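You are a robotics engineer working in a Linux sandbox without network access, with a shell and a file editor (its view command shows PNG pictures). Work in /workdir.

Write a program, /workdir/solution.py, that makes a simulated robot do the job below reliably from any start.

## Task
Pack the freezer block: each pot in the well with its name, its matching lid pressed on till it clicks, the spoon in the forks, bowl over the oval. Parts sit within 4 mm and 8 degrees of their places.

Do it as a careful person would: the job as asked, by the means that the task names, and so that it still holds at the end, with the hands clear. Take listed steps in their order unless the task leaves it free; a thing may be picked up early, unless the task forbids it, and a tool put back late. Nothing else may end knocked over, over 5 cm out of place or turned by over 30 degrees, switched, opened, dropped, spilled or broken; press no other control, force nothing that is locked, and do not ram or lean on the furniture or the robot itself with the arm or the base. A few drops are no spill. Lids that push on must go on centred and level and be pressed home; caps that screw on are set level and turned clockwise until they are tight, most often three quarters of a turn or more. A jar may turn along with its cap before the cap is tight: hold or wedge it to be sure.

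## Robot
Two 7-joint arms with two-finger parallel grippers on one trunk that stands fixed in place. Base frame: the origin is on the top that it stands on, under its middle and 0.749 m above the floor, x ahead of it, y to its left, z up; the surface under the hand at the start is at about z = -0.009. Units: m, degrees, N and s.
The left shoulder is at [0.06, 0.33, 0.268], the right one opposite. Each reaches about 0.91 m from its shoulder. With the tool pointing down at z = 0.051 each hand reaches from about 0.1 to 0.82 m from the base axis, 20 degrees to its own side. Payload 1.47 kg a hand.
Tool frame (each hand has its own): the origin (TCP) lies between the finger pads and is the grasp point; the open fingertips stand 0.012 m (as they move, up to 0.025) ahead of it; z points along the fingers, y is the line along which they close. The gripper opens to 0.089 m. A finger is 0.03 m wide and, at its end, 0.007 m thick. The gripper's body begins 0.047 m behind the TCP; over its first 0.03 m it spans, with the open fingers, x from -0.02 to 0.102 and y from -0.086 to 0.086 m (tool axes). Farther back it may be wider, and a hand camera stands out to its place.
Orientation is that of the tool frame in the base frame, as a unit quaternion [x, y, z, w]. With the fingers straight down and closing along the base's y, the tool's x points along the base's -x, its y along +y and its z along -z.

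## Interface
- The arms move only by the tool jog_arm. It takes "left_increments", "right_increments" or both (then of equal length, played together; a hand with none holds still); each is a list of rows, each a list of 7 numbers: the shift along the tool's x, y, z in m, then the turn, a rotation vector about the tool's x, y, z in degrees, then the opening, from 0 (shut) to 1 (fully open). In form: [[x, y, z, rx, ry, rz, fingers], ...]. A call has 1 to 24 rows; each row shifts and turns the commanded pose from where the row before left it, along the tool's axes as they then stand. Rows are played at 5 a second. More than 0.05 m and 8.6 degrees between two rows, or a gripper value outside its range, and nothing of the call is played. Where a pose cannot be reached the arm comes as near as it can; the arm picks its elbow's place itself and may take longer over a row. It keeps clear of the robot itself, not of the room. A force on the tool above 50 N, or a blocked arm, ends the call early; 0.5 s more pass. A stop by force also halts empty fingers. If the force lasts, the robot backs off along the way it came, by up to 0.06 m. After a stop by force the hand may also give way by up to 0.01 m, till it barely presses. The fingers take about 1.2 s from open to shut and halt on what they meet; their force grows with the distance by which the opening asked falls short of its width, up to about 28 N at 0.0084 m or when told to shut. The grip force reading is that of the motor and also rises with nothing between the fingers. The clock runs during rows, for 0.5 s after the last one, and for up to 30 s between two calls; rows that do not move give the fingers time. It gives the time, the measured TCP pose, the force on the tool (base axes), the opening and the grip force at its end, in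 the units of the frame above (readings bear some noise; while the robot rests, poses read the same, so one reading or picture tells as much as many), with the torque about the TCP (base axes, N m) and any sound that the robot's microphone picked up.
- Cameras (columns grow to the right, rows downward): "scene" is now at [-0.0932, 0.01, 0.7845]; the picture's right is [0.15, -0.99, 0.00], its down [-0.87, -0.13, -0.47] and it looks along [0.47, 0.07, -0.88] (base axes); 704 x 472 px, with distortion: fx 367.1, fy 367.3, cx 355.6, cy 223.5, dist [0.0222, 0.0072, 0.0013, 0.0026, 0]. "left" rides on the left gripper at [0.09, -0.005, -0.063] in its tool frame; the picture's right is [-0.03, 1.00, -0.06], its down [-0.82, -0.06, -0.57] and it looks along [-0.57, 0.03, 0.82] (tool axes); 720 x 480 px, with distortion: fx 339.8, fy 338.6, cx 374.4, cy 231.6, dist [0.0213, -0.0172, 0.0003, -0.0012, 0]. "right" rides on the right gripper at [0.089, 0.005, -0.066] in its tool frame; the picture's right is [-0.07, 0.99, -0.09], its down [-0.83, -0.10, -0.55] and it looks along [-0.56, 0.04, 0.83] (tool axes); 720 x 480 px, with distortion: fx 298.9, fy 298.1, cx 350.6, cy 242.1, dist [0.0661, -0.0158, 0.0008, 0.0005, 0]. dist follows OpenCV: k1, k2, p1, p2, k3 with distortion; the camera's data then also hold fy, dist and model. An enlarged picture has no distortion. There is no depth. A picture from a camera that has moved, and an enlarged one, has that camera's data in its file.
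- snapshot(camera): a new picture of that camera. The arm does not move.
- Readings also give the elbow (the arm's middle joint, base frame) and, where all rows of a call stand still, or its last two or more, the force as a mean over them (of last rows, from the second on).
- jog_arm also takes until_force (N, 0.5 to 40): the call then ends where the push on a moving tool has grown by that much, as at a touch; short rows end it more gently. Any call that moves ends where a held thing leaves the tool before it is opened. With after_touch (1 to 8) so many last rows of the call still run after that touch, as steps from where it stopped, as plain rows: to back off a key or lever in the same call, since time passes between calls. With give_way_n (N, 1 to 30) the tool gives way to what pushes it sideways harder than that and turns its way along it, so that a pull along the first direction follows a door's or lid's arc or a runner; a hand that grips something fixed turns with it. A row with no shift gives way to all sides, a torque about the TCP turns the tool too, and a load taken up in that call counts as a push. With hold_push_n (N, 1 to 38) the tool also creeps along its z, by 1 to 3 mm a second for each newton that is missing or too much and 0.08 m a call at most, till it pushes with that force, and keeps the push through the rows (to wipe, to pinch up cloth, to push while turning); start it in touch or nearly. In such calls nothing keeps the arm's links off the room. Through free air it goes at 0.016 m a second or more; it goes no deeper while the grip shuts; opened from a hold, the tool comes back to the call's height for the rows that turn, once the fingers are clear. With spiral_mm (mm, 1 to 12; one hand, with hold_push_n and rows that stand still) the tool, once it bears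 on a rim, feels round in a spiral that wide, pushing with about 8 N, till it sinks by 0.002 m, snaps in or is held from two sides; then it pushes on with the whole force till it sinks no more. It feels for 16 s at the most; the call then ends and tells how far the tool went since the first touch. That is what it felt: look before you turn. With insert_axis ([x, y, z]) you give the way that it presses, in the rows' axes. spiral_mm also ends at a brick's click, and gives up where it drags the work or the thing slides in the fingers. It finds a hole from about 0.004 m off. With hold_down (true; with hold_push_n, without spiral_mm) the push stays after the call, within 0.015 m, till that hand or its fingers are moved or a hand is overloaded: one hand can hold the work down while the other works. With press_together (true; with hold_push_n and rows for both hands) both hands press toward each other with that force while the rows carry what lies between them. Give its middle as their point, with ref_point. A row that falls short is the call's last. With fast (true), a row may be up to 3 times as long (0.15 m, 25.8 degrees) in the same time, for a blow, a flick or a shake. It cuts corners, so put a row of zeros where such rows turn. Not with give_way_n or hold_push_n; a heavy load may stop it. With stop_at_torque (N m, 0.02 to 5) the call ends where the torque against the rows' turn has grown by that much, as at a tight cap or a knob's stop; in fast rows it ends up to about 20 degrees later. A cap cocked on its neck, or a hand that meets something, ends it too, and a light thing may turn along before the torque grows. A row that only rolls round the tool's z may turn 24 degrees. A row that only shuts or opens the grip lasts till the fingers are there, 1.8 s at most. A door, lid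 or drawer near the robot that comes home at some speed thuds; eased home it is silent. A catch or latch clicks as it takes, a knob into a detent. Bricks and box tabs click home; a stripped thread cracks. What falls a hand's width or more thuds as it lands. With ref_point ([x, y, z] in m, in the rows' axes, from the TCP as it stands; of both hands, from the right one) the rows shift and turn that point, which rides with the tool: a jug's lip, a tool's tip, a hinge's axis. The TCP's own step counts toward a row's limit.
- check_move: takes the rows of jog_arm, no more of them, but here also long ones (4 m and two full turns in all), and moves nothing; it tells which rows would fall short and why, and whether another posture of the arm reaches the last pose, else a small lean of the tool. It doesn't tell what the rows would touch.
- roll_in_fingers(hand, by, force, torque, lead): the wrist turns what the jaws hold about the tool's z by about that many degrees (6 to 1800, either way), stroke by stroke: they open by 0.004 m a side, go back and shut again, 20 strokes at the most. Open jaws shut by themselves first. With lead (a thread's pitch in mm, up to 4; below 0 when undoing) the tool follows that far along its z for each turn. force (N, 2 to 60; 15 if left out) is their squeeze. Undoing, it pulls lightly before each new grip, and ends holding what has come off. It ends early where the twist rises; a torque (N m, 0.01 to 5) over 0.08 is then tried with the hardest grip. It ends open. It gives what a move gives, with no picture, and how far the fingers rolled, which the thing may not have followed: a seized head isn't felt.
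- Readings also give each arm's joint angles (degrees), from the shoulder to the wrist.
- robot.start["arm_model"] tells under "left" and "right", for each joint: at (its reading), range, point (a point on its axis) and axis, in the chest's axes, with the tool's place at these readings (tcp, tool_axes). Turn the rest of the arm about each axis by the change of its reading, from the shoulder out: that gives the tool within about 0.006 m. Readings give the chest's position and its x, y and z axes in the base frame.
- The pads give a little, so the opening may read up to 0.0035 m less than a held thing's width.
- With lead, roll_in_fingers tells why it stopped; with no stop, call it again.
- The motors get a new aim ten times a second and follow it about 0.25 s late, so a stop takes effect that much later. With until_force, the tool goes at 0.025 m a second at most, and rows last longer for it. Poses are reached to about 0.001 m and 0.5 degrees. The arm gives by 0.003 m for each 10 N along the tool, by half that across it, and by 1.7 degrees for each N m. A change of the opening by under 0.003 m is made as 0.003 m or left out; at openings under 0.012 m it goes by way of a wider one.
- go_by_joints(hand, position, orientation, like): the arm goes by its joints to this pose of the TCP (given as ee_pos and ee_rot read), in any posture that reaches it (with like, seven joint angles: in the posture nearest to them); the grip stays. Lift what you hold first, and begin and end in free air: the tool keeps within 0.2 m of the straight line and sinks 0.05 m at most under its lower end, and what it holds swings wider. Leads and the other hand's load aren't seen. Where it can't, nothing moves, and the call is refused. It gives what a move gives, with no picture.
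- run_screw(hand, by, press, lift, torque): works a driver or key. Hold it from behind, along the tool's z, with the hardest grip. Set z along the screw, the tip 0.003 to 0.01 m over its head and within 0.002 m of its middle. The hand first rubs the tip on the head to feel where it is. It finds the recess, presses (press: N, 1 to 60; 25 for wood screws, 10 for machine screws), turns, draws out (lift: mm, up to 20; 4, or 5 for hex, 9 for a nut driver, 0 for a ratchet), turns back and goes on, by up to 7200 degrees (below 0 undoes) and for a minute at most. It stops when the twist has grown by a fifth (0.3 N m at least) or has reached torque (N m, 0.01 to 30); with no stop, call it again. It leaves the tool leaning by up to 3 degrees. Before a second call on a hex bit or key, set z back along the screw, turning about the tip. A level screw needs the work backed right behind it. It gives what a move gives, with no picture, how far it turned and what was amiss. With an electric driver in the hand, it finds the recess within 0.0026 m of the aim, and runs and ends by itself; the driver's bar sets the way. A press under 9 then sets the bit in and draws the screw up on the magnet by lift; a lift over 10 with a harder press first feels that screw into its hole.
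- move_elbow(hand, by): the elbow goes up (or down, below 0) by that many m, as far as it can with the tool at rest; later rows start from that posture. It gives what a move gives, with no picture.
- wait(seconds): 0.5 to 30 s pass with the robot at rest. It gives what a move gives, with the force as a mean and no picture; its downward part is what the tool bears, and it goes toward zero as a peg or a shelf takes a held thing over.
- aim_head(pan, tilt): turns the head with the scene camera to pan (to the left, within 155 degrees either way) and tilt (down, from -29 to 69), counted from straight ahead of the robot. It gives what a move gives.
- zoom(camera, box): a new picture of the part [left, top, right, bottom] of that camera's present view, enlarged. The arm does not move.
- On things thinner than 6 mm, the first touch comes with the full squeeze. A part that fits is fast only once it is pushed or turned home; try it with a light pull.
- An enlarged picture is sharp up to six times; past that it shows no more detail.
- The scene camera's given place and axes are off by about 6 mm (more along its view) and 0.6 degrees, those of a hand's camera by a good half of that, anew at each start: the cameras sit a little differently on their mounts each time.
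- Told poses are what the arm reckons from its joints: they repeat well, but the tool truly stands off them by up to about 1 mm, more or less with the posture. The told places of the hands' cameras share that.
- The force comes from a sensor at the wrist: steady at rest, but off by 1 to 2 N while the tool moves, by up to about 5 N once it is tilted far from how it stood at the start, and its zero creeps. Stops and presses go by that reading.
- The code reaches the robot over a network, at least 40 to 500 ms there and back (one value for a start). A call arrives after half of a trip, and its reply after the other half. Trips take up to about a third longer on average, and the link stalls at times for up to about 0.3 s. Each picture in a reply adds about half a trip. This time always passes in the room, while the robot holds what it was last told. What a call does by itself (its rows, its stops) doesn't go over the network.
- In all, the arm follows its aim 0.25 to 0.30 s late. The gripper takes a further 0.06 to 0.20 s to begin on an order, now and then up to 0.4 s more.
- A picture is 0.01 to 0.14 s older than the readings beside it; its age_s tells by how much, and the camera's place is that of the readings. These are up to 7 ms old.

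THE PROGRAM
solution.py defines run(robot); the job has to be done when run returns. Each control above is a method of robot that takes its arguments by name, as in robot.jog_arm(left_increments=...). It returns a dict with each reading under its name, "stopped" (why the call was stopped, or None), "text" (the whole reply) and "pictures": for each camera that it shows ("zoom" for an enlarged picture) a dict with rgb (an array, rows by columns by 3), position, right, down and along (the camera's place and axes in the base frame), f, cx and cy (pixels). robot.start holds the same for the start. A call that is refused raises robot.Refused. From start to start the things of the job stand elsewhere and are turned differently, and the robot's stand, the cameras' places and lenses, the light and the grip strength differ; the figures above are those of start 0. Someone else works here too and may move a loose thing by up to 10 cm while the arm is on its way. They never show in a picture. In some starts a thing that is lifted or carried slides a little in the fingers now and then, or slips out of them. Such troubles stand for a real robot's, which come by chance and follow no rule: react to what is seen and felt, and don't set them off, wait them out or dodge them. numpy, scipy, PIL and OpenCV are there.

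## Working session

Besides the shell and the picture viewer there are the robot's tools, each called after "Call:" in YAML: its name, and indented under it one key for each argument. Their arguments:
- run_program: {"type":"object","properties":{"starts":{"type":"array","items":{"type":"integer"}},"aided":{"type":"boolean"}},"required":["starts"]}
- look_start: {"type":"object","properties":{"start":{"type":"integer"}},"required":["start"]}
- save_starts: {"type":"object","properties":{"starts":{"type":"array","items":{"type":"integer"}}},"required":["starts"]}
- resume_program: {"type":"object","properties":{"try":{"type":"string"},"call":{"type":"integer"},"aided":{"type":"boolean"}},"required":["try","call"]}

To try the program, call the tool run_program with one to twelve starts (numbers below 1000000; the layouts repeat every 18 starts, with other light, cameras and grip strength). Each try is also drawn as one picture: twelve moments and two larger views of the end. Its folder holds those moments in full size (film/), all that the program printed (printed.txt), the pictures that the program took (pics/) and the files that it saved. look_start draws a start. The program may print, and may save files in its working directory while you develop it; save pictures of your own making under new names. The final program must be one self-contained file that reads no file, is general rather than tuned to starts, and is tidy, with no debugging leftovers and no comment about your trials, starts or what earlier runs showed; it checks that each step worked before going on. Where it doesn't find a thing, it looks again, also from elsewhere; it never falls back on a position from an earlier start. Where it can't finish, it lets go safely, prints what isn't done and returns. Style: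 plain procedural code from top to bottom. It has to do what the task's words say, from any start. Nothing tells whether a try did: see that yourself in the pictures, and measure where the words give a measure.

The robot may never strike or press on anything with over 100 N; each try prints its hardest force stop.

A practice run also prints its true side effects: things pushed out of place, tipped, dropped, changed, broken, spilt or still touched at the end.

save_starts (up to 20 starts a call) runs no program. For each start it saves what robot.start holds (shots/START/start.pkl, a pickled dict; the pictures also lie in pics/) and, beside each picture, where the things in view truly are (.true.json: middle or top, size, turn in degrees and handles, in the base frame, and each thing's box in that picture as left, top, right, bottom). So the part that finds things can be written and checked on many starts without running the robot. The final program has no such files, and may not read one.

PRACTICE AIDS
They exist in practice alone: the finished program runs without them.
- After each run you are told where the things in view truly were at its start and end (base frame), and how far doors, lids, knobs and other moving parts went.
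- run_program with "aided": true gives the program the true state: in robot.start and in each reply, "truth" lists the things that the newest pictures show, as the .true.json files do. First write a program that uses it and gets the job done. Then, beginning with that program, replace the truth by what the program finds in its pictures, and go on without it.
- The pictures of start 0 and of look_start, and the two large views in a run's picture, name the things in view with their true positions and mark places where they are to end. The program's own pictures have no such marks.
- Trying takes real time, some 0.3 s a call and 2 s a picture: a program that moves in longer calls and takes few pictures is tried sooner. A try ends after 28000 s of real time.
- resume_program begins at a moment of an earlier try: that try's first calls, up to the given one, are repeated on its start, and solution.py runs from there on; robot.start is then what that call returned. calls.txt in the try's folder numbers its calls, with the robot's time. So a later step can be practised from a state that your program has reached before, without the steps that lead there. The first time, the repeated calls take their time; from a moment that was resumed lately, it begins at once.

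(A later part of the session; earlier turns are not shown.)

```bash
cd /workdir && cat p2.py
```

```text
# ------------------------------------------------------------------------------------ moving

def polar_of(hand, tool):
    """A tool pose as its arm sees it: the wrist's bearing and distance, height, twist and tilt."""
    wrist = apply(tool, WRIST) - SHOULDERS[hand]
    heading = azimuth(tool[:, 1]) + 90
    tilt = turn_between(tool_pose((0, 0, 0), heading), tool)
    return np.r_[azimuth(wrist), norm(wrist[:2]), tool[2, 3], wrap(heading - azimuth(wrist)), tilt]


def from_polar(hand, bearing, distance, height, twist, *tilt):
    tool = tool_pose((0, 0, height), bearing + twist) @ pose(turn=tilt)
    tool[:2, 3] = (SHOULDERS[hand] - apply(tool, WRIST))[:2] + distance * direction(bearing)
    return tool


def posture(hand, tool):
    """Joint angles, elbow and wrist centre for a tool pose, with the arm in an upright plane."""
    flange, along = apply(tool, WRIST) - SHOULDERS[hand], tool[:3, 2]
    forearm = unit(flange * (1, 1, 0))
    for _ in range(8):
        across = unit(forearm - forearm @ along * along)
        wrist = flange - WRIST_OFFSET * across
        span = np.clip(norm(wrist), 0.1, UPPER_ARM + FOREARM - MM)
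        outward, up = unit(wrist * (1, 1, 0)), np.array([0, 0, 1])
        upper = azimuth((wrist[2], wrist @ outward)) - np.degrees(
            np.arccos((UPPER_ARM ** 2 + span ** 2 - FOREARM ** 2) / (2 * UPPER_ARM * span)))
        elbow = UPPER_ARM * direction(upper) @ (up, outward)
        lower = azimuth(np.array([up, outward]) @ (wrist - elbow)) + FOREARM_CRANK
        forearm = direction(lower) @ (up, outward)
    hinge = np.cross(across, along)
    joints = [-SIDE[hand] * azimuth(wrist), upper - UPPER_ARM_CRANK, 0, lower - upper + UPPER_ARM_CRANK,
              -SIDE[hand] * angle_about(-forearm, hinge, np.cross(up, outward)),
              angle_about(hinge, forearm, along), -SIDE[hand] * angle_about(along, across, tool[:3, 0])]
    return SimpleNamespace(joints=np.array(joints), span=norm(wrist),
                           elbow=SHOULDERS[hand] + elbow, wrist=SHOULDERS[hand] + wrist)


def blend(first, second, share):
    between = first @ pose(turn=share * turn_between(first, second))
    between[:3, 3] += share * (second - first)[:3, 3]
    return between


def rows_through(w, hand, poses):
    rows = [[*(inv(first) @ second)[:3, 3], *turn_between(first, second), w.opening[hand]]
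            for first, second in zip(poses, poses[1:])]
    return {hand + "_increments": np.round(rows, 7).tolist()}


def in_reach(w, hand, path):
    picks = np.linspace(0, len(path) - 1, min(len(path), ROWS))
    poses = [w.aim[hand]] + [path[round(index)] for index in picks]
    try:
        return "fall short" not in call(w, "check_move", **rows_through(w, hand, poses))["text"]
    except w.robot.Refused:
        return False


def move(w, hand, goals, step=0.048, **options):
    """Move in straight lines through the goals; True if the hand got there without a stop."""
    poses = [w.aim[hand]]
    for goal in goals:
        start = poses[-1]
        count = int(max(gap_between(start, goal) / step, norm(turn_between(start, goal)) / 8.5)) + 1
        poses += [blend(start, goal, (index + 1) / count) for index in range(count)]
    for first in range(0, len(poses) - 1, ROWS - 1):
        part = poses[first:first + ROWS]
        reply = call(w, "jog_arm", **rows_through(w, hand, part + part[-1:]), **options)
        off = gap_between(part[-1], measured(w, hand))
        trusted = off < 1.2 * MM and not reply["stopped"] and "give_way_n" not in options
        w.aim[hand] = blend(part[-1], measured(w, hand), 0.3 if trusted else 1)
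        if reply["stopped"] or off > 0.012:
            return False
    return True


def set_fingers(w, hand, width):
    opening = float(np.clip(width / FULL_WIDTH, 0, 1))
    if opening != w.opening[hand]:
        w.opening[hand] = opening
        move(w, hand, [w.aim[hand]])


def hover_over(w, tool, height=HOVER):
    """The pose straight above, at which the TCP stays this high however the wrist turns."""
    return raised(tool, w.table + height - apply(tool, WRIST)[2] - WRIST[2])


def rise(w, hand, height):
    """Go straight up until the hand hovers at least this high above the table."""
    goal = hover_over(w, w.aim[hand], height)
    return goal[2, 3] < w.aim[hand][2, 3] + 3 * MM or move(w, hand, [goal], step=0.025)


def kept_clear(hand, tool):
    """The pose drawn in or out until the wrist passes between the arm's foot and the head's pole."""
    bearing, distance, *rest = polar_of(hand, tool)
    aside = abs(bearing - azimuth(HEAD_POLE[3] - SHOULDERS[hand]))
    return from_polar(hand, bearing, np.clip(distance, 0.222, 0.228 + (aside / 45) ** 3), *rest)


def swing(w, hand, goal):
    """The way to the goal round the shoulder, above the table and clear of the head's stand."""
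    ends = np.array([polar_of(hand, tool) for tool in (w.aim[hand], goal)])
    ends[0, 2] = max(ends[0, 2], w.table + HOVER)
    path = np.linspace(*ends, int(np.ptp(ends[:, 0]) / 10) + 2)[:-1]
    return [kept_clear(hand, from_polar(hand, *values)) for values in path] + [goal]


def swing_to(w, hand, goal):
    """Bring the empty hand through free air to the goal and set its arm upright."""
    path = swing(w, hand, goal)
    beyond = [overhang(w, apply(tool, np.vstack(HAND_BODY))).max() for tool in path]
    if max(beyond) > max(OVERHANG, beyond[0]) or not rise(w, hand, HOVER):
        return False
    for tool in path[:0:-6][::-1]:
        try:
            call(w, "go_by_joints", hand=hand, position=tool[:3, 3].tolist(),
                 orientation=Rotation.from_matrix(tool[:3, :3]).as_quat().tolist(),
                 like=posture(hand, tool).joints.tolist())
        except w.robot.Refused:
            return False
        w.aim[hand] = measured(w, hand) if w.reading["stopped"] else tool
        if w.reading["stopped"]:
            return False
    return norm(w.reading[hand + "_elbow"] - posture(hand, goal).elbow) < 0.06


def lookout(hand, bearing):
    """A high pose from which the hand's camera overlooks the table."""
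    return from_polar(hand, SIDE[hand] * bearing, 0.24, 0.6, 0, 0, 22, 0)


def park(w, hand):
    """Take the hand out of the way of the other arm and of the scene camera."""
    bearing = min(range(-60, 61, 10), key=lambda b: abs(b) / 30 + strain(w, hand, lookout(hand, b)))
    tool = lookout(hand, bearing)
    return gap_between(w.aim[hand], tool) < 0.07 or swing_to(w, hand, tool)


def travel(w, hand, goal):
    park(w, OTHER[hand])
    return swing_to(w, hand, goal)


def overviews(w):
    """Pictures of the whole table from ever more places."""
    for hand in SHOULDERS:
        park(w, hand)
    for bearing, camera in [*product([None], w.mount), *product((-65, 60, 120), SHOULDERS)]:
        tool = bearing and lookout(camera, bearing)
        if bearing is None or (wall_cost(w, camera, tool) < 5 and travel(w, camera, tool)):
            view = look(w, camera)
            note_bare_table(w, view)
            yield view


# ---------------------------------------------------------------------------------- planning

def ramp(value, easy, limit):
    """A cost that is 0 up to `easy`, 1 at `limit` and infinite beyond it."""
    share = max(0, (value - easy) / (limit - easy))
    return share ** 2 if share <= 1 else np.inf


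def wall_cost(w, hand, tool, arm=None):
    """A cost for an elbow or a hand that stands out where there may be a wall."""
    elbow = (arm or posture(hand, tool)).elbow
    beyond = overhang(w, elbow) + ARM_RADIUS, overhang(w, apply(tool, np.vstack(HAND_BODY))).max()
    return 5 * (max(0, *beyond) / OVERHANG) ** 2


def strain(w, hand, tool):
    """How awkward a tool pose is for the arm."""
    arm, flange = posture(hand, tool), apply(tool, WRIST)
    bearing, _, _, _, roll, bend, twist = arm.joints
    forearm = np.vstack([np.linspace(arm.elbow, arm.wrist, 6), flange])
    costs = (3 * ramp(arm.span, 0.24, 0.142), 3 * ramp(arm.span, 0.52, 0.635),
             ramp(norm((arm.wrist - SHOULDERS[hand])[:2]), 0.16, 0.11),
             2 * ramp(norm((flange - SHOULDERS[OTHER[hand]])[:2]), 0.25, 0.19),
             2 * ramp(norm(forearm[:, None] - HEAD_POLE, axis=-1).min(), 0.17, 0.105),
             ramp(abs(bearing), 90, 165), ramp(abs(roll), 30, 110), 2 * ramp(bend, 30, 10),
             2 * ramp(abs(twist), 0, 162), (180 - tilt_of(tool)) / 15)
    return sum(costs) + wall_cost(w, hand, tool, arm)


def surface_points(pieces):
    """Points spread over convex pieces."""
    shares = np.linspace(0, 1, 9)[:, None, None, None]
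    points = [(piece[::1 + len(piece) // 40, None] * shares + piece * (1 - shares)).reshape(-1, 3)
              for piece in pieces]
    points = np.vstack([*pieces, *points])
    return points[np.unique(np.round(points / 0.009), axis=0, return_index=True)[1]]


def hand_points(width, play):
    """Points of the whole hand, with the fingers at this width and opened by the play."""
    fingers = [np.vstack(pair) for pair in zip(gripper_pieces(width), gripper_pieces(width + play))]
    return np.vstack([*fingers, surface_points(fingers + HAND_BODY)])


def height_maps(w, *spared):
    """Heights of all that stands on the table, but for the spared parts, with growing margins."""
    solids = ROBOT_FEET + [apply(w.block, points * w.scale) for points in [BLOCK_TOP] + FORKS]
    for thing in located(w):
        if not any(thing is other for other in spared):
            solids.extend(pieces_of(w, thing))
    maps = [np.full(MAP_SIZE, w.table, np.float32)]
    for points in sorted(solids, key=lambda points: points[:, 2].max()):
        fill(maps[0], np.transpose(cells_of(points)[::-1]), points[:, 2].max())
    for radius in (1, 2, 2, 4):
        maps.append(grown(maps[-1], radius))
    return np.array(maps[1:])


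def room_for(w, thing):
    """The hand's shape, and the height maps that count for gripping, carrying and seating a thing."""
    def maps_at(place):
        under = [other for other in located(w) if norm((other.pose - place)[:2, 3]) < 0.012]
        return height_maps(w, thing, *under)

    return SimpleNamespace(body=hand_points(GRIP_WIDTH[thing.kind] * w.scale, PLAY),
                           gripping=maps_at(thing.pose), carrying=height_maps(w, thing),
                           seating=maps_at(seat_of(w, thing)))


def overlap(maps, points):
    """How far the points would have to be raised to clear each map."""
    return (maps[(..., *cells_of(points))] - points[:, 2]).max(-1)


def pose_cost(w, maps, body, hand, tool):
    """The arm's strain, plus a cost for a hand that is near things or over unknown ground."""
    cost = strain(w, hand, tool)
    if cost < np.inf:
        points = apply(tool, body)
        cost += np.where(overlap(maps, points) > 0, (np.inf, 5, 2, 0.7), 0).sum()
        cost += 6 * np.sqrt(1 - w.bare[cells_of(points)].mean())
    return cost


def best_few(options, count):
    """The cheapest of these (cost, tool pose, ...) that differ from each other."""
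    chosen = []
    for option in sorted(options, key=lambda option: option[0]):
        if option[0] == np.inf or len(chosen) == count:
            break
        if all(norm(turn_between(option[1], other[1])) > 35 or gap_between(option[1], other[1]) > 0.06
               for other in chosen):
            chosen.append(option)
    return chosen


def grasps_of(w, thing, lean):
    """Tool poses that close across the thing's axis on its grip point."""
    axis = thing.pose[:3, 0 if thing.kind == "spoon" else 2]
    headings = range(0, 360, 10) if norm(axis[:2]) < 0.12 else azimuth(axis) + np.array([0, 180])
    width, point = GRIP_WIDTH[thing.kind] * w.scale, GRIP_POINT[thing.kind] * w.scale
    sideways = 0 if thing.kind == "pot" else np.clip(0.4 * lean, -10, 10) * MM
    floor = np.vstack(pieces_of(w, thing))[:, 2].min() + 2 * MM
    for heading in headings:
        tool = tool_pose(apply(thing.pose, point), heading, lean)
        tool = tool @ pose((sideways, 0, 9 * MM - tip_length(width)))
        yield raised(tool, max(0, floor - apply(tool, gripper_pieces(width)[0])[:, 2].min()))


def free_spot(w, room, hand, thing):
    """A place on the table, near the thing and the block, to set the thing down for a new grip."""
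    points = map_points(w.table)
    space = ndimage.distance_transform_edt(w.bare & (room.carrying[0] < w.table + MM)) * CELL
    seat = seat_of(w, thing)
    cost = 30 * np.maximum(0, 0.1 + 0.02 * thing.tumbled - space)
    cost += sum(norm(points - place[:3, 3], axis=-1) for place in (thing.pose, seat))
    placer = min(SHOULDERS, key=lambda arm: abs(norm((seat[:3, 3] - SHOULDERS[arm])[:2]) - 0.43))
    for arm in {hand, placer}:
        distance = norm((points - SHOULDERS[arm])[..., :2], axis=-1)
        from_other = norm((points - SHOULDERS[OTHER[arm]])[..., :2], axis=-1)
        cost += 30 * (np.maximum(0, abs(distance - 0.44) - 0.17) + np.maximum(0, 0.23 - from_other))
    return points[np.unravel_index(cost.argmin(), MAP_SIZE)]


def places_for(w, room, hand, thing, grasp, spot):
    """The best few (cost, tool pose, in the seat?) at which to let go of the grasped thing.

    A thing that lies on another face is set down upright, or as far turned that way as the
    wrist allows.
    """
    held, seat, seats, stops = inv(grasp) @ thing.pose, seat_of(w, thing), [], []
    for yaw in [0] if thing.kind == "spoon" else range(0, 360, 15):
        tool = seat @ pose(turn=(0, 0, yaw)) @ inv(held)
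        cost = pose_cost(w, room.seating, room.body, hand, tool) + 6 * ramp(tilt_of(tool), 170, 146)
        twisting = abs(polar_of(hand, tool)[3] - polar_of(hand, grasp)[3])
        seats.append((cost + twisting / 100, tool, True))
    axis = np.array([1, 0, 0]) if thing.kind == "spoon" else held[1, :3]
    slant = 180 - tilt_of(held)
    remaining = [0] + [sign * tilt for tilt in PART_TURNS[thing.kind] for sign in (1, -1) if tilt < slant - 20]
    for yaw, tilt in product(range(0, 360, 30), remaining):
        place = pose(spot, (0, 0, azimuth(seat[:, 0]) + yaw)) @ pose(turn=tilt * axis)
        tool = raised(place, w.table - np.vstack(pieces_of(w, thing, place))[:, 2].min()) @ inv(held)
        fall = max(0, w.table + MM - apply(tool, room.body)[:, 2].min())
        cost = 10 + abs(tilt) / 8 + 6 * ramp(fall, 0, 0.012) + (thing.kind == "spoon") * abs(wrap(yaw)) / 60
        tool = raised(tool, fall)
        stops.append((cost + pose_cost(w, room.carrying, room.body, hand, tool), tool, False))
    return best_few(seats, 3) + best_few(stops, 3)


def low_route(w, room, hand, thing, start, goal):
    """Points on the table from start to goal, round what stands there and within the arm's reach."""
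    points = map_points(w.table)[::5, ::5, :2]
    heights = room.carrying[1, ::5, ::5] - w.table
    cost = 1 + 200 * grown(heights, 7 if thing.kind == "spoon" else 5)
    cost += 60 * grown(heights * (heights > TALL), 10) + 10 * grown(np.float32(~w.bare[::5, ::5]), 5)
    gaps = np.dstack([norm(points - tool[:2, 3], axis=-1) + MM for tool in (start, goal)])
    shoulder = SHOULDERS[hand][:2]
    leans = [polar_of(hand, tool)[1] - norm(tool[:2, 3] - shoulder) for tool in (goal, start)]
    reach = norm(points - shoulder, axis=-1) + gaps @ leans / gaps.sum(-1)
    bearings = azimuth((points - shoulder).T).T
    wrists = shoulder + reach[..., None] * direction(bearings)
    cost += 5e4 * (np.maximum(0, abs(reach - 0.45) - 0.2) ** 2 + (abs(bearings) > 160))
    for centre, radius in ((SHOULDERS[OTHER[hand]], 0.24), (HEAD_POLE[3], 0.145)):
        cost += 5e4 * np.maximum(0, radius - norm(wrists - centre[:2], axis=-1)) ** 2
    nodes = np.arange(cost.size).reshape(cost.shape)
    moves = [(0, 1), (1, 0), (1, 1), (1, -1), (1, 2), (2, 1), (1, -2), (2, -1)]
    here = np.tile(nodes[2:-2, 2:-2].ravel(), len(moves))
    offsets = np.repeat(moves, len(here) // len(moves), axis=0)
    there = here + offsets @ (cost.shape[1], 1)
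    weights = (cost.flat[here] + cost.flat[there]) * norm(offsets, axis=1)
    first, last = gaps.reshape(-1, 2).argmin(0)
    graph = coo_matrix((weights, (here, there)), shape=(cost.size, cost.size))
    onward = dijkstra(graph, directed=False, indices=last, return_predecessors=True)[1]
    route = [first]
    while onward[route[-1]] >= 0:
        route.append(onward[route[-1]])
    return np.vstack([start[:2, 3], points.reshape(-1, 2)[route[1:-1]], goal[:2, 3]])


def carry_path(w, room, hand, thing, start, goal):
    """A low way for the loaded hand to just above the goal, and its strain beyond that at its ends."""
    route = low_route(w, room, hand, thing, start, goal)
    along = np.r_[0, np.cumsum(norm(np.diff(route, axis=0), axis=1))]
    ends = polar_of(hand, start), polar_of(hand, goal)
    bearing, _, _, twist, *tilt = ends[1] - ends[0]
    load = np.vstack([room.body, surface_points(pieces_of(w, thing, inv(start) @ thing.pose))])
    path = []
    for share in np.linspace(0, 1, int(max(along[-1] / 0.022, norm([bearing + twist, *tilt]) / 8)) + 2):
        point = np.array([np.interp(share * along[-1], along, values) for values in route.T] + [0])
        polar = ends[0] + share * (ends[1] - ends[0])
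        for _ in range(3):
            tool = from_polar(hand, *polar)
            tool[:3, 3] = point
            polar[:2] = polar_of(hand, tool)[:2]
        path.append(kept_clear(hand, tool) if 0 < share < 1 else tool)
    ground = np.where(room.carrying[2] > w.table + TALL, room.carrying[0], room.carrying[2])
    needed = np.array([overlap(ground, apply(tool, load)) for tool in path]) + CARRY_GAP
    needed = ndimage.grey_dilation(needed, structure=np.array([-0.03, -0.015, 0, 0, 0, -0.015, -0.03]))
    path = [raised(tool, height) for tool, height in zip(path, needed)]
    worst = max(strain(w, hand, tool) for tool in path) if needed.max() < 0.2 else np.inf
    return path, max(0, worst - min(50, max(strain(w, hand, start), strain(w, hand, goal))))


def plan_pick(w, thing):
    """Bring the hand that can best take the thing on its way above it; gives hand and grasp."""
    room, plans = room_for(w, thing), []
    for hand in SHOULDERS:
        spot = free_spot(w, room, hand, thing)
        for lean in LEANS:
            grasps = [(pose_cost(w, room.gripping, room.body, hand, tool)
                       + sum(norm(turn_between(tool, tried)) < 25 for tried in thing.tried), tool)
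                      for tool in grasps_of(w, thing, lean)]
            for cost, grasp in best_few(grasps, 2):
                cost += max(wall_cost(w, hand, tool) for tool in swing(w, hand, hover_over(w, grasp))[1:])
                plans += [SimpleNamespace(cost=cost + more, hand=hand, grasp=grasp, goal=goal, path=None)
                          for more, goal, _ in places_for(w, room, hand, thing, grasp, spot)]
    while plans:
        plan = min(plans, key=lambda plan: plan.cost)
        if plan.cost == np.inf:
            break
        if plan.path is None:
            plan.path, more = carry_path(w, room, plan.hand, thing, plan.grasp, plan.goal)
            plan.cost += more
        elif (travel(w, plan.hand, hover_over(w, plan.grasp))
              and in_reach(w, plan.hand, [plan.grasp, *plan.path, plan.goal])):
            return plan.hand, plan.grasp
        else:
            plan.cost = np.inf
    return None


def viewpoint(hand, point, twist, lean, distance):
    """A pose from which the hand's camera sees the point ahead of the fingers."""
    heading = azimuth(point - SHOULDERS[hand]) + twist
    return tool_pose(point, heading, lean) @ pose((-0.02, 0, -distance))


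def views_round(w, hand, point, angles):
    """Pictures of the point from those (twist, lean, distance) that the hand can take up."""
    maps, body = height_maps(w), hand_points(FULL_WIDTH, 0)
    for twist, lean, distance in angles:
        tool = viewpoint(hand, point, twist, lean, distance)
        bearing, reach, *rest = polar_of(hand, tool)
        tool = from_polar(hand, bearing, np.clip(reach, 0.28, 0.58), *rest)
        fits = pose_cost(w, maps, body, hand, tool) < np.inf and wall_cost(w, hand, tool) < 10
        if fits and travel(w, hand, tool):
            set_fingers(w, hand, FULL_WIDTH)
            yield look(w, hand)
```

```bash
cd /workdir && cat p3.py
```

```text
# -------------------------------------------------------------------------------- the steps

def look_round(w):
    """Find the table's edges before the arms move, and once more with the arms raised."""
    for _ in range(2):
        for camera in w.mount:
            note_table_edges(w, look(w, camera))
        place_walls(w)
        for hand in SHOULDERS:
            park(w, hand)


def calibrate(w):
    """Find the block and use its rings to correct all three cameras."""
    w.block, sightings = None, []
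    for hand in SHOULDERS:
        park(w, hand)
    for camera in w.mount:
        view = look(w, camera)
        view = look_closer(w, view, search_block(view, None)[0][:3, 3], 0.2)
        found = spot_block(w, view)
        if found:
            w.block, w.scale, edges = found
            sightings.append((view, edges))
            break
    else:
        return False
    angles = [(-110, 0, 0.16), (-55, 25, 0.17), (0, -15, 0.2), (55, 25, 0.17), (110, 0, 0.16)]
    for hand in ("right", "left"):
        for view in views_round(w, hand, w.block[:3, 3], angles):
            found = spot_block(w, view)
            if found:
                sightings.append((view, found[2]))
    if len(sightings) < 5 or not adjust_cameras(w, sightings):
        return False
    name_wells(w, sightings)
    on_block = apply(inv(w.block), map_points(w.table)) / w.scale - BLOCK_TOP.mean(0)
    w.bare = (abs(on_block[..., :2]) < np.ptp(BLOCK_TOP, axis=0)[:2] / 2 + 0.06).all(-1)
    return True


def inspect(w, thing):
    """Find from several sides how a thing lies that may have fallen; False if it is not there."""
    point = np.r_[thing.pose[:2, 3], w.table + 0.02]
    thing.pose, views = None, []
    for hand in sorted(SHOULDERS, key=lambda arm: abs(norm((point - SHOULDERS[arm])[:2]) - 0.42)):
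        if len(views) < 3:
            views += views_round(w, hand, point, [(-115, -8, 0.16), (0, -8, 0.16), (115, -8, 0.16)])
    grid = np.moveaxis(np.mgrid[-30:31, -30:31, -4:16], 0, -1) * 4 * MM + point
    votes = np.zeros(grid.shape[:3])
    for view in views:
        others = [points for other in located(w) for points in pieces_of(w, other)]
        known = 1 - np.maximum(view.hidden, silhouette(view, others, MM))
        own = abs(chroma_of(view.rgb) - thing.tint) < 0.04 + abs(thing.tint) / 4
        pixels = project(view, grid).reshape(len(grid), -1, 2)
        votes += sample(np.float32(own * (0.2 + 1.8 * known) - known), pixels).reshape(votes.shape)
    votes = ndimage.gaussian_filter(votes.clip(0), 1.5)
    if votes.max() < 1:
        return False
    middle = grid[np.unravel_index(votes.argmax(), votes.shape)]
    if thing.kind == "spoon":
        turns = product(range(0, 360, 15), (0, 90, 180, 270))
        guesses = [pose(middle, (0, 0, yaw)) @ pose(-BOWL * w.scale, (roll, 0, 0)) for yaw, roll in turns]
    else:
        turns = [(0, 0), (0, 180), *product(range(0, 360, 30), (30, 60, 90, 135))]
        guesses = [pose(middle, tilt * np.r_[direction(yaw), 0]) for yaw, tilt in turns]
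    patches = [cut_patch(w, view, thing, pose(middle), 0.05, 64) for view in views]
    guesses.sort(key=lambda guess: sum((render(w, patch, thing, guess, 2) - patch.target) ** 2 @ patch.weight
                                       for patch in patches))
    place, misfit = min((fit_pose(w, thing, views, guess, ANY_WAY) for guess in guesses[:8]),
                        key=lambda fit: fit[1])
    if misfit > LOOSE_FIT:
        return False
    sunk = w.table - np.vstack(pieces_of(w, thing, place))[:, 2].min()
    thing.pose = raised(place, sunk if sunk > -3 * MM else 0)
    return True


def find_again(w, thing):
    """Look for a thing that was moved or has fallen, first nearby and then all over the table."""
    if thing.pose is not None and inspect(w, thing):
        return True
    for _ in range(3):
        survey(w, overviews(w))
        if thing.pose is None:
            return False
        suspect = SimpleNamespace(kind=thing.kind, pose=thing.pose)
        if not thing.tumbled or inspect(w, thing):
            return True
        w.clutter.append(suspect)
    return False


def track(w, hand, thing):
    """Update the thing's place from the hand's picture; gives its displacement, or None."""
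    freedoms = SLIDING if thing.kind == "spoon" or abs(thing.pose[2, 2]) < 0.9 else SLIDING[:2]
    place, misfit = fit_pose(w, thing, [look(w, hand)], thing.pose, freedoms)
    if misfit > LOOSE_FIT:
        thing.tumbled = True
        return None
    displacement, thing.pose = place @ inv(thing.pose), place
    return displacement


def holding(w, hand):
    return w.reading[hand + "_width"] > w.opening[hand] * FULL_WIDTH + 4 * MM


def pick(w, hand, thing, grasp):
    """Close in on the thing under the hand's camera and grip it."""
    width = GRIP_WIDTH[thing.kind] * w.scale
    w.opening[hand] = (width + PLAY) / FULL_WIDTH
    top = np.vstack(pieces_of(w, thing))[:, 2].max()
    above = top + 0.012 - apply(grasp, gripper_pieces(width)[0])[:, 2].min()
    for height, step, options in ((above + 0.02, 0.03, {}), (0, 0.005, {"until_force": 6})):
        displacement = track(w, hand, thing)
        if displacement is None or gap_between(displacement @ grasp, grasp) > 0.008:
            return False
        grasp = displacement @ grasp
        goals = [raised(grasp, max(height, above)), raised(grasp, height)]
        if not move(w, hand, goals, step, **options):
            if gap_between(measured(w, hand), grasp) > 3 * MM:
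                thing.tumbled = True
                return False
            move(w, hand, [raised(w.aim[hand], 4 * MM)])
    set_fingers(w, hand, width - SQUEEZE)
    thing.tumbled = not holding(w, hand) or abs(w.reading[hand + "_width"] - width) > 6 * MM
    return not thing.tumbled


def held_pose(w, hand, thing, held, view):
    """Where the thing sits in the fingers: it can slide between the pads and pivot about them."""
    tool, zero = measured(w, hand), np.zeros(3)
    freedoms = [np.r_[tool[:3, 0], zero], np.r_[tool[:3, 1], zero], np.r_[tool[:3, 2], zero], np.r_[zero, tool[:3, 1]]]
    place, misfit = fit_pose(w, thing, [view], tool @ held, freedoms, stiffness=0.3)
    thing.pose = place if misfit < LOOSE_FIT else tool @ held
    return inv(tool) @ thing.pose


def insert(w, hand, thing, held):
    """Lower the held thing into its seat; True once it is felt to be all the way in."""
    seat = seat_of(w, thing)
    if thing.kind != "spoon":
        seat = seat @ pose(turn=(0, 0, azimuth((inv(seat) @ thing.pose)[:, 0])))
    goal = seat @ inv(held)
    if not move(w, hand, [raised(goal, SEAT_DEPTH[thing.kind] * w.scale + 4 * MM)], 0.01, until_force=8):
        return False
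    down = (-goal[2, :3]).tolist()
    for feel_round in (False, True):
        if feel_round:
            move(w, hand, [w.aim[hand]] * 4, hold_push_n=10, spiral_mm=4, insert_axis=down)
        below = raised(w.aim[hand], goal[2, 3] - 4 * MM - w.aim[hand][2, 3])
        move(w, hand, [below], 0.002, until_force=9, give_way_n=2)
        if not holding(w, hand):
            return False
        if measured(w, hand)[2, 3] - goal[2, 3] < SEAT_SLACK[thing.kind]:
            thing.pose = seat
            return True
    return False


def deliver(w, hand, thing):
    """Carry the held thing into its seat or, where that fails, to a free spot on the table."""
    held = inv(measured(w, hand)) @ thing.pose
    if tilt_of(thing.pose) > 8:
        held = held_pose(w, hand, thing, held, look(w, hand))
    survey(w, [look(w, "scene")])
    for attempt in range(5):
        thing.pose = w.aim[hand] @ held
        room = room_for(w, thing)
        places = places_for(w, room, hand, thing, w.aim[hand], free_spot(w, room, hand, thing))
        for _, goal, in_seat in sorted(places, key=lambda place: place[0]):
            path, cost = carry_path(w, room, hand, thing, w.aim[hand], goal)
            if cost < np.inf and (attempt < 3 or not in_seat) and in_reach(w, hand, path + [goal]):
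                break
        else:
            break
        arrived = move(w, hand, path, 0.03)
        thing.pose = measured(w, hand) @ held
        if not holding(w, hand):
            break
        view, planned = look(w, hand), seat_of(w, thing)
        held = held_pose(w, hand, thing, held, view)
        if arrived and not in_seat:
            move(w, hand, [raised(goal, -0.01)], 0.003, until_force=4)
            thing.pose = measured(w, hand) @ held
            thing.tumbled = tilt_of(thing.pose) > 8 or not holding(w, hand)
            return
        if arrived and (follow_block(w, view) or follow_block(w, look(w, "scene")) or attempt):
            if gap_between(planned, seat_of(w, thing)) < 0.01 and insert(w, hand, thing, held):
                return
        if not holding(w, hand):
            break
    thing.tumbled = True
    if holding(w, hand):
        move(w, hand, [raised(w.aim[hand], w.table - w.aim[hand][2, 3])], 0.005, until_force=4)


def let_go(w, hand, thing):
    if holding(w, hand):
        set_fingers(w, hand, w.reading[hand + "_width"] + PLAY)
    rise(w, hand, 0.12)


def touch_top(w, thing):
    """Set nearly shut fingers lightly on the middle of a lid; gives the hand, or None."""
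    maps, body = room_for(w, thing).gripping, hand_points(PRESS_WIDTH, 0)
    point = thing.pose[:3, 3] + (0, 0, LID_HALF * w.scale + tip_length(PRESS_WIDTH))
    options = [(pose_cost(w, maps, body, hand, tool) + 3 * gap_between(tool, w.aim[hand])
                + norm(turn_between(tool, w.aim[hand])) / 40, tool, hand) for hand in SHOULDERS
               for tool in (tool_pose(point, heading) for heading in range(0, 360, 15))]
    for _, tool, hand in best_few(options, 8):
        above = raised(tool, 0.04)
        near = gap_between(above, w.aim[hand]) < 0.03 and norm(turn_between(tool, w.aim[hand])) < 45
        if (near or travel(w, hand, hover_over(w, tool))) and in_reach(w, hand, [above, tool]):
            move(w, hand, [above], 0.02)
            set_fingers(w, hand, PRESS_WIDTH)
            move(w, hand, [raised(tool, 0.01)], 0.02)
            move(w, hand, [raised(tool, -0.014)], 0.0015, until_force=3)
            return hand
    return None


def fingertip_height(w, hand):
    return measured(w, hand)[2, 3] - tip_length(w.reading[hand + "_width"])


def press_lid(w, lid):
    """Press a lid that lies level on its pot until it clicks; True if it is home."""
    hand = touch_top(w, lid)
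    if hand is None:
        return False
    home = seat_of(w, lid)[2, 3] + LID_HALF * w.scale
    if -2 * MM < fingertip_height(w, hand) - home < 3.5 * MM:
        for force in (20, 38, 40):
            move(w, hand, [raised(w.aim[hand], -0.02)], 0.0015, until_force=force)
            proud = fingertip_height(w, hand) - home
            move(w, hand, [raised(w.aim[hand], 0.015)], 0.01)
            if w.clicked and proud < 1.2 * MM:
                break
    else:
        proud = np.inf
    rise(w, hand, 0.12)
    return proud < (1.2 if w.clicked else 0.5) * MM


def is_seated(w, thing):
    offset = inv(seat_of(w, thing)) @ thing.pose
    turned = abs(azimuth(offset[:, 0])) if thing.kind == "spoon" else 0
    return norm(offset[:2, 3]) < 2.8 * MM and abs(offset[2, 3]) < 3.5 * MM and max(tilt_of(offset), turned) < 6


def looks_seated(w, thing, view):
    thing.pose, misfit = fit_pose(w, thing, [view], seat_of(w, thing), ANY_WAY, stiffness=0.5)
    return misfit < LOOSE_FIT and is_seated(w, thing)


def pack(w, thing):
    """Bring one part into its seat, finding and gripping it anew as often as that takes."""
    w.clicked = False
    for _ in range(12):
        if thing.pose is None or thing.tumbled:
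            if not find_again(w, thing):
                return False
            thing.tumbled = False
        if is_seated(w, thing):
            thing.pose = seat_of(w, thing)
            if thing.kind != "lid" or press_lid(w, thing):
                return True
        plan = plan_pick(w, thing)
        if plan is None:
            return False
        hand, grasp = plan
        thing.tried.append(grasp)
        if pick(w, hand, thing, grasp):
            w.held = thing
            deliver(w, hand, thing)
            w.held = None
        let_go(w, hand, thing)
        if thing.kind != "lid" and not thing.tumbled and is_seated(w, thing):
            thing.tumbled = not looks_seated(w, thing, look(w, hand))
    return False


def name_of(thing):
    return "spoon" if thing.kind == "spoon" else f"{FOODS[thing.colour]} {thing.kind}"


def run(robot):
    w = SimpleNamespace(robot=robot, reading=robot.start, clicked=False, held=None, clutter=[],
                        mount={camera: np.eye(4) for camera in ("scene", "left", "right")},
                        block=None, scale=1.0, table=0.0, bare=np.ones(MAP_SIZE, bool),
                        edge_counts=np.zeros((360, len(EDGE_BINS) - 1)))
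    w.aim = {hand: measured(w, hand) for hand in SHOULDERS}
    w.opening = dict.fromkeys(SHOULDERS, 1.0)
    w.things = [SimpleNamespace(kind=kind, colour=colour, tint=COLOURS[colour], pose=None,
                                tumbled=False, packed=False, tried=[])
                for kind, colour in [*product(("pot", "lid"), FOODS), ("spoon", "pink")]]
    look_round(w)
    if not any(calibrate(w) for _ in range(3)):
        print("Not done: the freezer block was not found, so nothing was packed.")
        return
    survey(w, overviews(w))
    order = sorted(w.things[:-1], key=lambda thing: (thing.kind == "lid", abs(w.wells[thing.colour][0])))
    pots = {thing.colour: thing for thing in w.things if thing.kind == "pot"}
    for _ in range(3):
        for thing in order + w.things[-1:]:
            if not thing.packed and (thing.kind != "lid" or pots[thing.colour].packed):
                thing.packed = pack(w, thing)
        for hand in SHOULDERS:
            park(w, hand)
        if all(thing.packed for thing in w.things):
            break
    left = [name_of(thing) for thing in w.things if not thing.packed]
    print("Not done: " + ", ".join(left) if left else "The freezer block is packed.")
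```

```bash
cd /workdir && sed -n 295,430p p1.py
```

```text
def search_block(view, near):
    """The pose and scale at which a white top with six coloured rings best fits the picture."""
    height = BLOCK_HEIGHT if near is None else near[2, 3]
    yaws = np.arange(0, 360, 2) if near is None else azimuth(near[:, 0]) + np.arange(-6, 7, 2)
    rgb = sample(view.rgb * (1 - view.hidden[..., None]), project(view, map_points(height)))
    white = np.clip(rgb.mean(-1) / np.percentile(view.rgb, 97) / 0.6, 0, 1)
    colour = np.float32(np.clip(abs(chroma_of(rgb)) / 0.08, 0, 1))
    distance = norm(np.mgrid[-22:23, -22:23], axis=0) * CELL
    inside, ring, around = (band / band.sum() for band in (
        np.exp(-((distance - radius) / 0.003) ** 2) for radius in (0.016, RING_MIDDLE, 0.038)))
    rings = cv2.filter2D(colour, -1, ring - inside - around / 2) * cv2.filter2D(white, -1, around)
    peaks = np.argwhere(rings == ndimage.maximum_filter(rings, 15))
    peaks = peaks[np.argsort(-rings[tuple(peaks.T)])[:20]]
    border = np.vstack([box((-112, 112), (-100, -20, 60), (0,)), box((-95, 95), (-116, 75), (0,))])
    marks = np.vstack([WELLS, border, 1.25 * border - 0.25 * border.mean(0)])
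    best = (-np.inf, None, None)
    for yaw, scale in product(yaws, np.arange(0.88, 1.15, 0.02)):
        offsets = apply(pose(turn=(0, 0, yaw)), marks * scale)[:, :2] / CELL
        middles = (peaks[:, None] - offsets[:len(WELLS)]).reshape(-1, 2)
        wells, on, off = np.split((middles[:, None] + offsets)[..., ::-1], (len(WELLS), -len(border)), 1)
        scores = (3 * sample(rings, wells).clip(0, 0.3).mean(1)
                  + (sample(white, on) - sample(white, off)).mean(1))
        if scores.max() > best[0]:
            middle = middles[scores.argmax()] * CELL + MAP_CORNER
            best = (scores.max(), pose((*middle, height), (0, 0, yaw)), scale)
    return best[1:]


def ring_edges(view, covered, block, scale, reach):
    """Pixels on the rings' outer edges, the well of each, and how many could have been seen."""
    spokes = np.tile(lathe((1000, 0)), (len(WELLS), 1))
    wells = np.repeat(np.arange(len(WELLS)), len(spokes) // len(WELLS))
    step, pad = 0.1 * MM, 17
    radii = RING_EDGE * scale + np.arange(-reach - pad * step, reach + pad * step, step)
    points = WELLS[wells, None] * scale + spokes[:, None] * radii[:, None]
    pixels = project(view, apply(block, points))
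    rgb = ndimage.gaussian_filter1d(sample(view.rgb, pixels), 3, axis=1)
    pale, saturation, blocked = rgb.min(-1), abs(chroma_of(rgb)), sample(covered, pixels, 1) > 0
    rows = np.arange(len(wells))
    edge = np.gradient(pale, axis=1)[:, pad:-pad].argmax(1) + pad
    inner, outer = (rows, edge - pad), (rows, edge + pad)
    free = ~blocked[inner] & ~blocked[outer]
    good = free & (pale[outer] > 1.15 * pale[inner]) & (saturation[inner] > saturation[outer] + 0.02)
    return SimpleNamespace(pixels=pixels[rows, edge][good], wells=wells[good], free=free.sum(),
                           colours=chroma_of(rgb[inner])[good])


def ring_errors(view, edges, block, scale):
    """How far each edge pixel lies off its ring, in mm."""
    points = apply(inv(block), back_project(view, edges.pixels, block[2, 3]))
    return (norm(points - WELLS[edges.wells] * scale, axis=1) - RING_EDGE * scale) / MM


def refine_block(w, view, block, scale, reaches):
    """The block's pose and ring edges from a first guess, or None if the rings are not there."""
    others = [points for thing in located(w) for points in pieces_of(w, thing)]
    above = [np.maximum(points, (-9, -9, block[2, 3])) for points in others]
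    covered = np.maximum(view.hidden, silhouette(view, above, 1.5 * MM))
    change = np.zeros(4)

    def changed(x):
        return block @ pose(x[:3] * MM, (0, 0, x[3]))

    for reach in reaches:
        edges = ring_edges(view, covered, changed(change), scale, reach * MM)
        if len(edges.wells) < 20:
            return None
        change = least_squares(lambda x: np.r_[ring_errors(view, edges, changed(x), scale), x / 4],
                               change, loss="cauchy", f_scale=reach / 5).x
    close = abs(ring_errors(view, edges, changed(change), scale)) < 0.8
    return (changed(change), edges) if close.sum() > max(20, 0.45 * edges.free) else None


def spot_block(w, view):
    """The block's pose, scale and ring edges in one picture, wherever it stands, or None."""
    guess, scale = search_block(view, w.block)
    found = refine_block(w, view, guess, scale, (8, 5, 3, 2, 2))
    if found is None:
        return None
    block, edges = found
    stretch = (guess[2, 3] - view.pose[2, 3]) / (block[2, 3] - view.pose[2, 3])
    block[:3, 3] = view.pose[:3, 3] + (block[:3, 3] - view.pose[:3, 3]) * stretch
    return block, scale * stretch, edges


def adjust_cameras(w, sightings):
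    """Solve for the block's pose and scale and for how each camera sits on its mount."""
    block, cameras = w.block, list(w.mount)
    spread = np.concatenate([np.repeat((6, 0.6) if c == "scene" else (4, 0.4), 3) for c in cameras])

    def errors(x):
        w.block, w.scale = block @ pose(x[:3] * MM, (0, 0, x[3])), x[4] / 100
        for camera, offset in zip(cameras, x[5:].reshape(-1, 6)):
            w.mount[camera] = pose(offset[:3] * MM, offset[3:])
        for view, _ in sightings:
            view.pose = view.told @ w.mount[view.camera]
        rings = [ring_errors(view, edges, w.block, w.scale) for view, edges in sightings]
        return np.r_[np.arctan(np.concatenate(rings)), 2 * x[5:] / spread]

    start = np.r_[0, 0, 0, 0, 100 * w.scale, np.zeros(len(spread))]
    errors(least_squares(errors, start).x)
    w.table = w.block[2, 3] - BLOCK_HEIGHT * w.scale
    return all(np.median(abs(ring_errors(*seen, w.block, w.scale))) < 1.2 for seen in sightings)


def name_wells(w, sightings):
    """Match each food with the well whose ring has its colour."""
    wells = np.concatenate([edges.wells for _, edges in sightings])
    colours = np.concatenate([edges.colours for _, edges in sightings])
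    seen = [median_colour(colours[wells == index]) for index in range(len(WELLS))]
    costs = np.nan_to_num([[colour_cost(colour, name) for colour in seen] for name in FOODS])
    w.wells = dict(zip(FOODS, WELLS[linear_sum_assignment(costs)[1]]))


# ------------------------------------------------------------------------- finding the parts

def cut_patch(w, view, thing, place, margin, size):
    """A small square view of the thing: +1 where its colour shows and -1 on a white handle."""
    radius = norm(np.vstack(pieces_of(w, thing, np.eye(4))), axis=1).max() + margin
    ray = apply(inv(view.pose), place[:3, 3])
    turn = Rotation.align_vectors([ray], [(0, 0, 1)])[0].as_rotvec(degrees=True)
    patch = SimpleNamespace(pose=view.pose @ pose(turn=turn), centre=(size - 1) / 2,
                            focal=size / 2 * norm(ray) / radius)
    fine = (np.dstack(np.meshgrid(*[np.arange(3 * size)] * 2)) - 1) / 3
    rays = np.dstack([(fine - patch.centre) / patch.focal, np.ones(fine.shape[:2])])
    pixels = project(view, apply(patch.pose, rays))
    rgb = cv2.GaussianBlur(sample(view.rgb, pixels), (0, 0), 0.8)
    chroma, tint = chroma_of(rgb), thing.tint

    def alike(name):
        return abs(np.angle(COLOURS[name] / tint, deg=True)) < 16

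    others = [points for other in located(w) for points in pieces_of(w, other) if other is not thing
              and (alike(other.colour) or gap_between(other.pose, view.pose) < norm(ray))]
    unknown = sample(np.maximum(view.hidden, silhouette(view, others, 1.5 * MM)), pixels, 1)
    on_block = apply(inv(w.block), back_project(view, pixels, w.block[2, 3])) / w.scale
```

```bash
cd /workdir && cat dev.py sn.py lg.sh mk.sh ed.py; ls; ls runs
```

```text
# ---- development harness
import pickle as _pk, time as _time, traceback as _tb
_LOG=[]; _T={}; _OUT=[]; _N=[0]; _W=[None]
def _say(*a): _OUT.append('%d %.0fs '%(_N[0],_W[0].reading['time_s'])+' '.join(str(x) for x in a))
def _tname(t): return 'weaning spoon' if t.kind=='spoon' else FOODS[t.colour]+' pot' if t.kind=='pot' else t.colour+' pot lid'
def _mm(v): return np.round(np.array(v)*1e3,1).tolist()
def _where(t):
    if t.pose is None: return name_of(t)+' ?'
    s='%s %s tilt %.1f'%(name_of(t),_mm(t.pose[:3,3]),tilt_of(t.pose))+(' TUMBLED' if t.tumbled else '')
    T=_T.get(_tname(t))
    if T: s+=' err %s truetilt %s'%(_mm(t.pose[:3,3]-T['centre']),T['tilt'])+(' yawerr %.1f'%wrap(azimuth(t.pose[:,0])-T['yaw']) if t.kind=='spoon' else '')
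    return s
def _hand(w,h):
    r=w.reading; return '%s %s w%.1f F%s J%s'%(h,_mm(r[h+'_ee_pos']),1e3*r[h+'_width'],r[h+'_contact_force'],np.round(r[h+'_joint angles']).astype(int).tolist())
def _after(name,f):
    g=globals()[name]
    def wrapped(*a,**k):
        r=g(*a,**k); f(r,*a,**k); return r
    globals()[name]=wrapped
def _call(r,w,name,**k):
    _W[0]=w; _N[0]+=1
    for t in r.get('truth') or []: _T[t['name']]=t
    _LOG.append((name,k,{a:({c:{x:y for x,y in p.items() if x!='rgb'} for c,p in b.items()} if a=='pictures' else b) for a,b in r.items()}))
    if r.get('heard'): _say('   HEARD',r['heard'])
    if r.get('stopped') and 'as much as' not in r['stopped']: _say('   STOP',r['stopped'][:220])
    if name=='check_move' and 'fall short' in r['text']: _say('   short',r['text'][r['text'].index('fall short'):][:170].replace('\n',' '))
    if name=='jog_arm' and 'out of reach' in r['text']: _say('   OUT OF REACH')
_after('call',_call)
_FIT=[0]
_after('fit_pose',lambda r,*a,**k:_FIT.__setitem__(0,round(float(r[1]),2)))
_after('move',lambda r,w,h,g,step=0,**k:(k or not r) and _say('   move',r,{a:b for a,b in k.items() if a!='insert_axis'},_hand(w,h),'off',_mm((measured(w,h)-g[-1])[:3,3])))
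_after('adjust_cameras',lambda r,w,s:_say('adjust',r,''.join(v.camera[0] for v,_ in s),np.round([np.median(abs(ring_errors(*x,w.block,w.scale))) for x in s],2).tolist(),_mm(w.block[:3,3]),round(w.scale,4),'table',_mm(w.table),_T.get('freezer block',{}).get('foot_top_z'),{c:_mm(m[:3,3]) for c,m in w.mount.items()}))
_after('sight_things',lambda r,w,v,k:r and _say('  sight',v.camera,[(s.kind,np.round(s.pose[:2,3],2).tolist(),round(float(s.misfit),2),round(np.angle(s.tint,deg=True)),round(float(abs(s.tint)),2)) for s in r]))
_after('survey',lambda r,w,v:not isinstance(v,list) and [_say(' survey',_where(t)) for t in w.things if not t.packed])
_after('plan_pick',lambda r,w,t:_say('PLAN',name_of(t),r and (r[0],np.round(polar_of(*r[:2]),2).tolist())))
_after('track',lambda r,w,h,t:_say('  track',_where(t),_FIT[0]))
_after('pick',lambda r,w,h,t,g:_say('  pick',r,_hand(w,h)))
_after('held_pose',lambda r,w,h,t,held,v:_say('  held',_mm(r[:3,3]),'change',_mm((r-held)[:3,3]),np.round(norm(turn_between(r,held)),1),_where(t),_FIT[0]))
_after('follow_block',lambda r,w,v:_say('  block',r,_mm(w.block[:3,3]),round(azimuth(w.block[:,0]),2)))
_after('insert',lambda r,w,h,t,held:_say('  insert',r,'off seat',_mm((measured(w,h)@held-seat_of(w,t))[:3,3])))
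_after('inspect',lambda r,w,t:_say('  INSPECT',r,_where(t),_FIT[0]))
_after('touch_top',lambda r,w,t:_say('  touch',r,r and _mm(fingertip_height(w,r)-t.pose[2,3]-LID_HALF*w.scale)))
_after('press_lid',lambda r,w,t:_say('  press',r,w.clicked))
_after('looks_seated',lambda r,w,t,v:_say('  looks',r,_mm((t.pose-seat_of(w,t))[:3,3]),_where(t),_FIT[0]))
_after('pack',lambda r,w,t:_say('PACKED' if r else 'FAILED',_where(t)))
_after('place_walls',lambda r,w:len(w.clutter)!=_CL[0] and (_CL.__setitem__(0,len(w.clutter)),_say('walls',np.round(azimuth(w.walls[0].T)),w.walls[1],'clutter',len(w.clutter))))
_CL=[-1]
_after('swing_to',lambda r,w,h,g:r or _say('  SWING FAILED',np.round(polar_of(h,g),2).tolist(),_hand(w,h)))
def _drift(r,w,name,**k):
    if name=='jog_arm':
        h='left' if 'left_increments' in k else 'right'; e=np.array(r[h+'_elbow']); d=norm(e-posture(h,measured(w,h)).elbow); o=overhang(w,e)
        if (d>.12 or (o>-.05 and h=='right')) and len(k[h+'_increments'])>3: _say('   DRIFT %s %.2f overhang %.2f'%(h,d,o),np.round(r[h+'_joint angles']).astype(int).tolist())
_after('call',_drift)
_SNAP=[]
def _snap(name):
    import zlib
    g=globals()[name]
    def wrapped(w,*a):
        d={k:v for k,v in vars(w).items() if k not in('robot','reading')}; d['reading']={k:v for k,v in w.reading.items() if k!='pictures'}
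        b=[SimpleNamespace(view=x.camera) if hasattr(x,'rgb') else x for x in a]
        _SNAP.append((name,_N[0],zlib.compress(_pk.dumps((d,b,dict(_T))),1)))
        return g(w,*a)
    globals()[name]=wrapped
for _n in ('track','held_pose','looks_seated','inspect','plan_pick','find_again','deliver','insert','follow_block'): _snap(_n)
_call0=call
def call(w,name,**k):
    try: return _call0(w,name,**k)
    except w.robot.Refused as e: _say('   REFUSED',name,str(e)[:200]); raise
_run=run
def run(robot):
    try: _run(robot)
    except Exception: _OUT.append(_tb.format_exc()); print(_tb.format_exc()[-900:])
    finally:
        open('log.txt','w').write('\n'.join(_OUT)+'\n')
        _pk.dump(({a:b for a,b in robot.start.items() if a!='pictures'},_LOG),open('log.pkl','wb')); _pk.dump(_SNAP,open('snap.pkl','wb'))
        print('calls',_N[0],'cpu',round(_time.process_time()))
import prog,pickle,zlib,rp
from prog import *
np.set_printoptions(suppress=True,linewidth=200,precision=2)
class Fake:
    class Refused(Exception): pass
    def __init__(s,L,n): s.L,s.n=L,n
    def __getattr__(s,name):
        def f(**k):
            m,_,r=s.L[s.n]; s.n+=1; assert m==name,(m,name,s.n)
            return dict(r,pictures={c:rp.rgb(p) for c,p in (r.get('pictures') or {}).items()})
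        return f
def tname(t): return 'weaning spoon' if t.kind=='spoon' else FOODS[t.colour]+' pot' if t.kind=='pot' else t.colour+' pot lid'
def view_at(w,L,n):
    """view of call number n (1-based)"""
    keep=w.reading
    w.reading=next(r for _,_,r in L[n-1::-1] if 'left_ee_pos' in r)
    (c,p),=L[n-1][2]['pictures'].items(); v=make_view(w,L[n-1][1]['camera'],rp.rgb(p)); w.reading=keep; return v
def snaps(run,*names):
    S,L=rp.load('runs/'+run)
    for name,n,z in pickle.load(open(f'runs/{run}/snap.pkl','rb')):
        if name in names:
            d,a,T=pickle.loads(zlib.decompress(z)); w=SimpleNamespace(**d); w.robot=Fake(L,n); w.L=L
            yield n,w,a,T
def patch_im(w,v,t,place,size=64,margin=.007):
    p=cut_patch(w,v,t,place,margin,size); r=render(w,p,t,place,1.3); f=lambda x:cv2.resize(np.float32(x).reshape(size,size,-1),(256,256),interpolation=cv2.INTER_NEAREST)
    g=np.dstack(np.meshgrid(*[np.linspace(-.5,size-.5,256)]*2)); im=sample(v.rgb,project(v,apply(p.pose,np.dstack([(g-p.centre)/p.focal,np.ones((256,256))]))))[...,::-1]
    return np.hstack([np.clip(im*1.3,0,255),255*f(np.c_[1-p.weight,abs(p.target),abs(r)])]).astype(np.uint8)
#!/bin/bash
# lg.sh run from to : compact log between call numbers
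awk -v a=${2:-0} -v b=${3:-99999} '$1>=a && $1<=b' runs/$1/log.txt | sed -E "s/ F\[[^]]*\]//; s/\{'until_force': ([0-9]+)/{uf\1/; s/'give_way_n': 2/gw/; s/, /,/g; s/  +/ /g; s/ J\[[^]]*\]//" | cut -c1-${W:-170}
#!/bin/bash
cd /workdir; cat p1.py p2.py p3.py > prog.py; cat prog.py "$@" > solution.py
def edit(f,*pairs):
    s=open(f).read()
    for a,b in zip(pairs[::2],pairs[1::2]):
        assert s.count(a)==1,(s.count(a),a)
        s=s.replace(a,b)
    open(f,'w').write(s)
def redef(f,new):
    import re
    s=open(f).read()
    for part in re.split(r'\n\n\n(?=def )',new.strip('\n')):
        name=part.split('(')[0]+'('
        a=s.index('\n'+name)+1; m=s.find('\n\n\n',a); b=m if m>0 else len(s.rstrip('\n'))
        s=s[:a]+part+s[b:]
    open(f,'w').write(s)
ba.py
ba0.pkl
cam.py
col.pkl
col.py
dev.py
dev_add.py
ed.py
el.py
ik.py
lg.sh
m2.py
mk.sh
mont.py
p1.py
p1_old.py
p2.py
p2_old.py
p3.py
pics
prog.py
q.py
rp.py
runs
shots
sn.py
solution.py
start0
t1.py
t2.py
t3.py
t4.py
t5.py
tr.py
v
w0.pkl
x1.py
x2.py
x3.py
x4.py
x5.py
x6.py
x7.py
x8.py
xlib.py
002_start1
003_start0
004_start0
005_start0
006_start0
007_start18
008_start18
009_start13
010_start13
013_start13
014_start18
015_start13
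016_start0
016_start11
016_start13
017_start11
```

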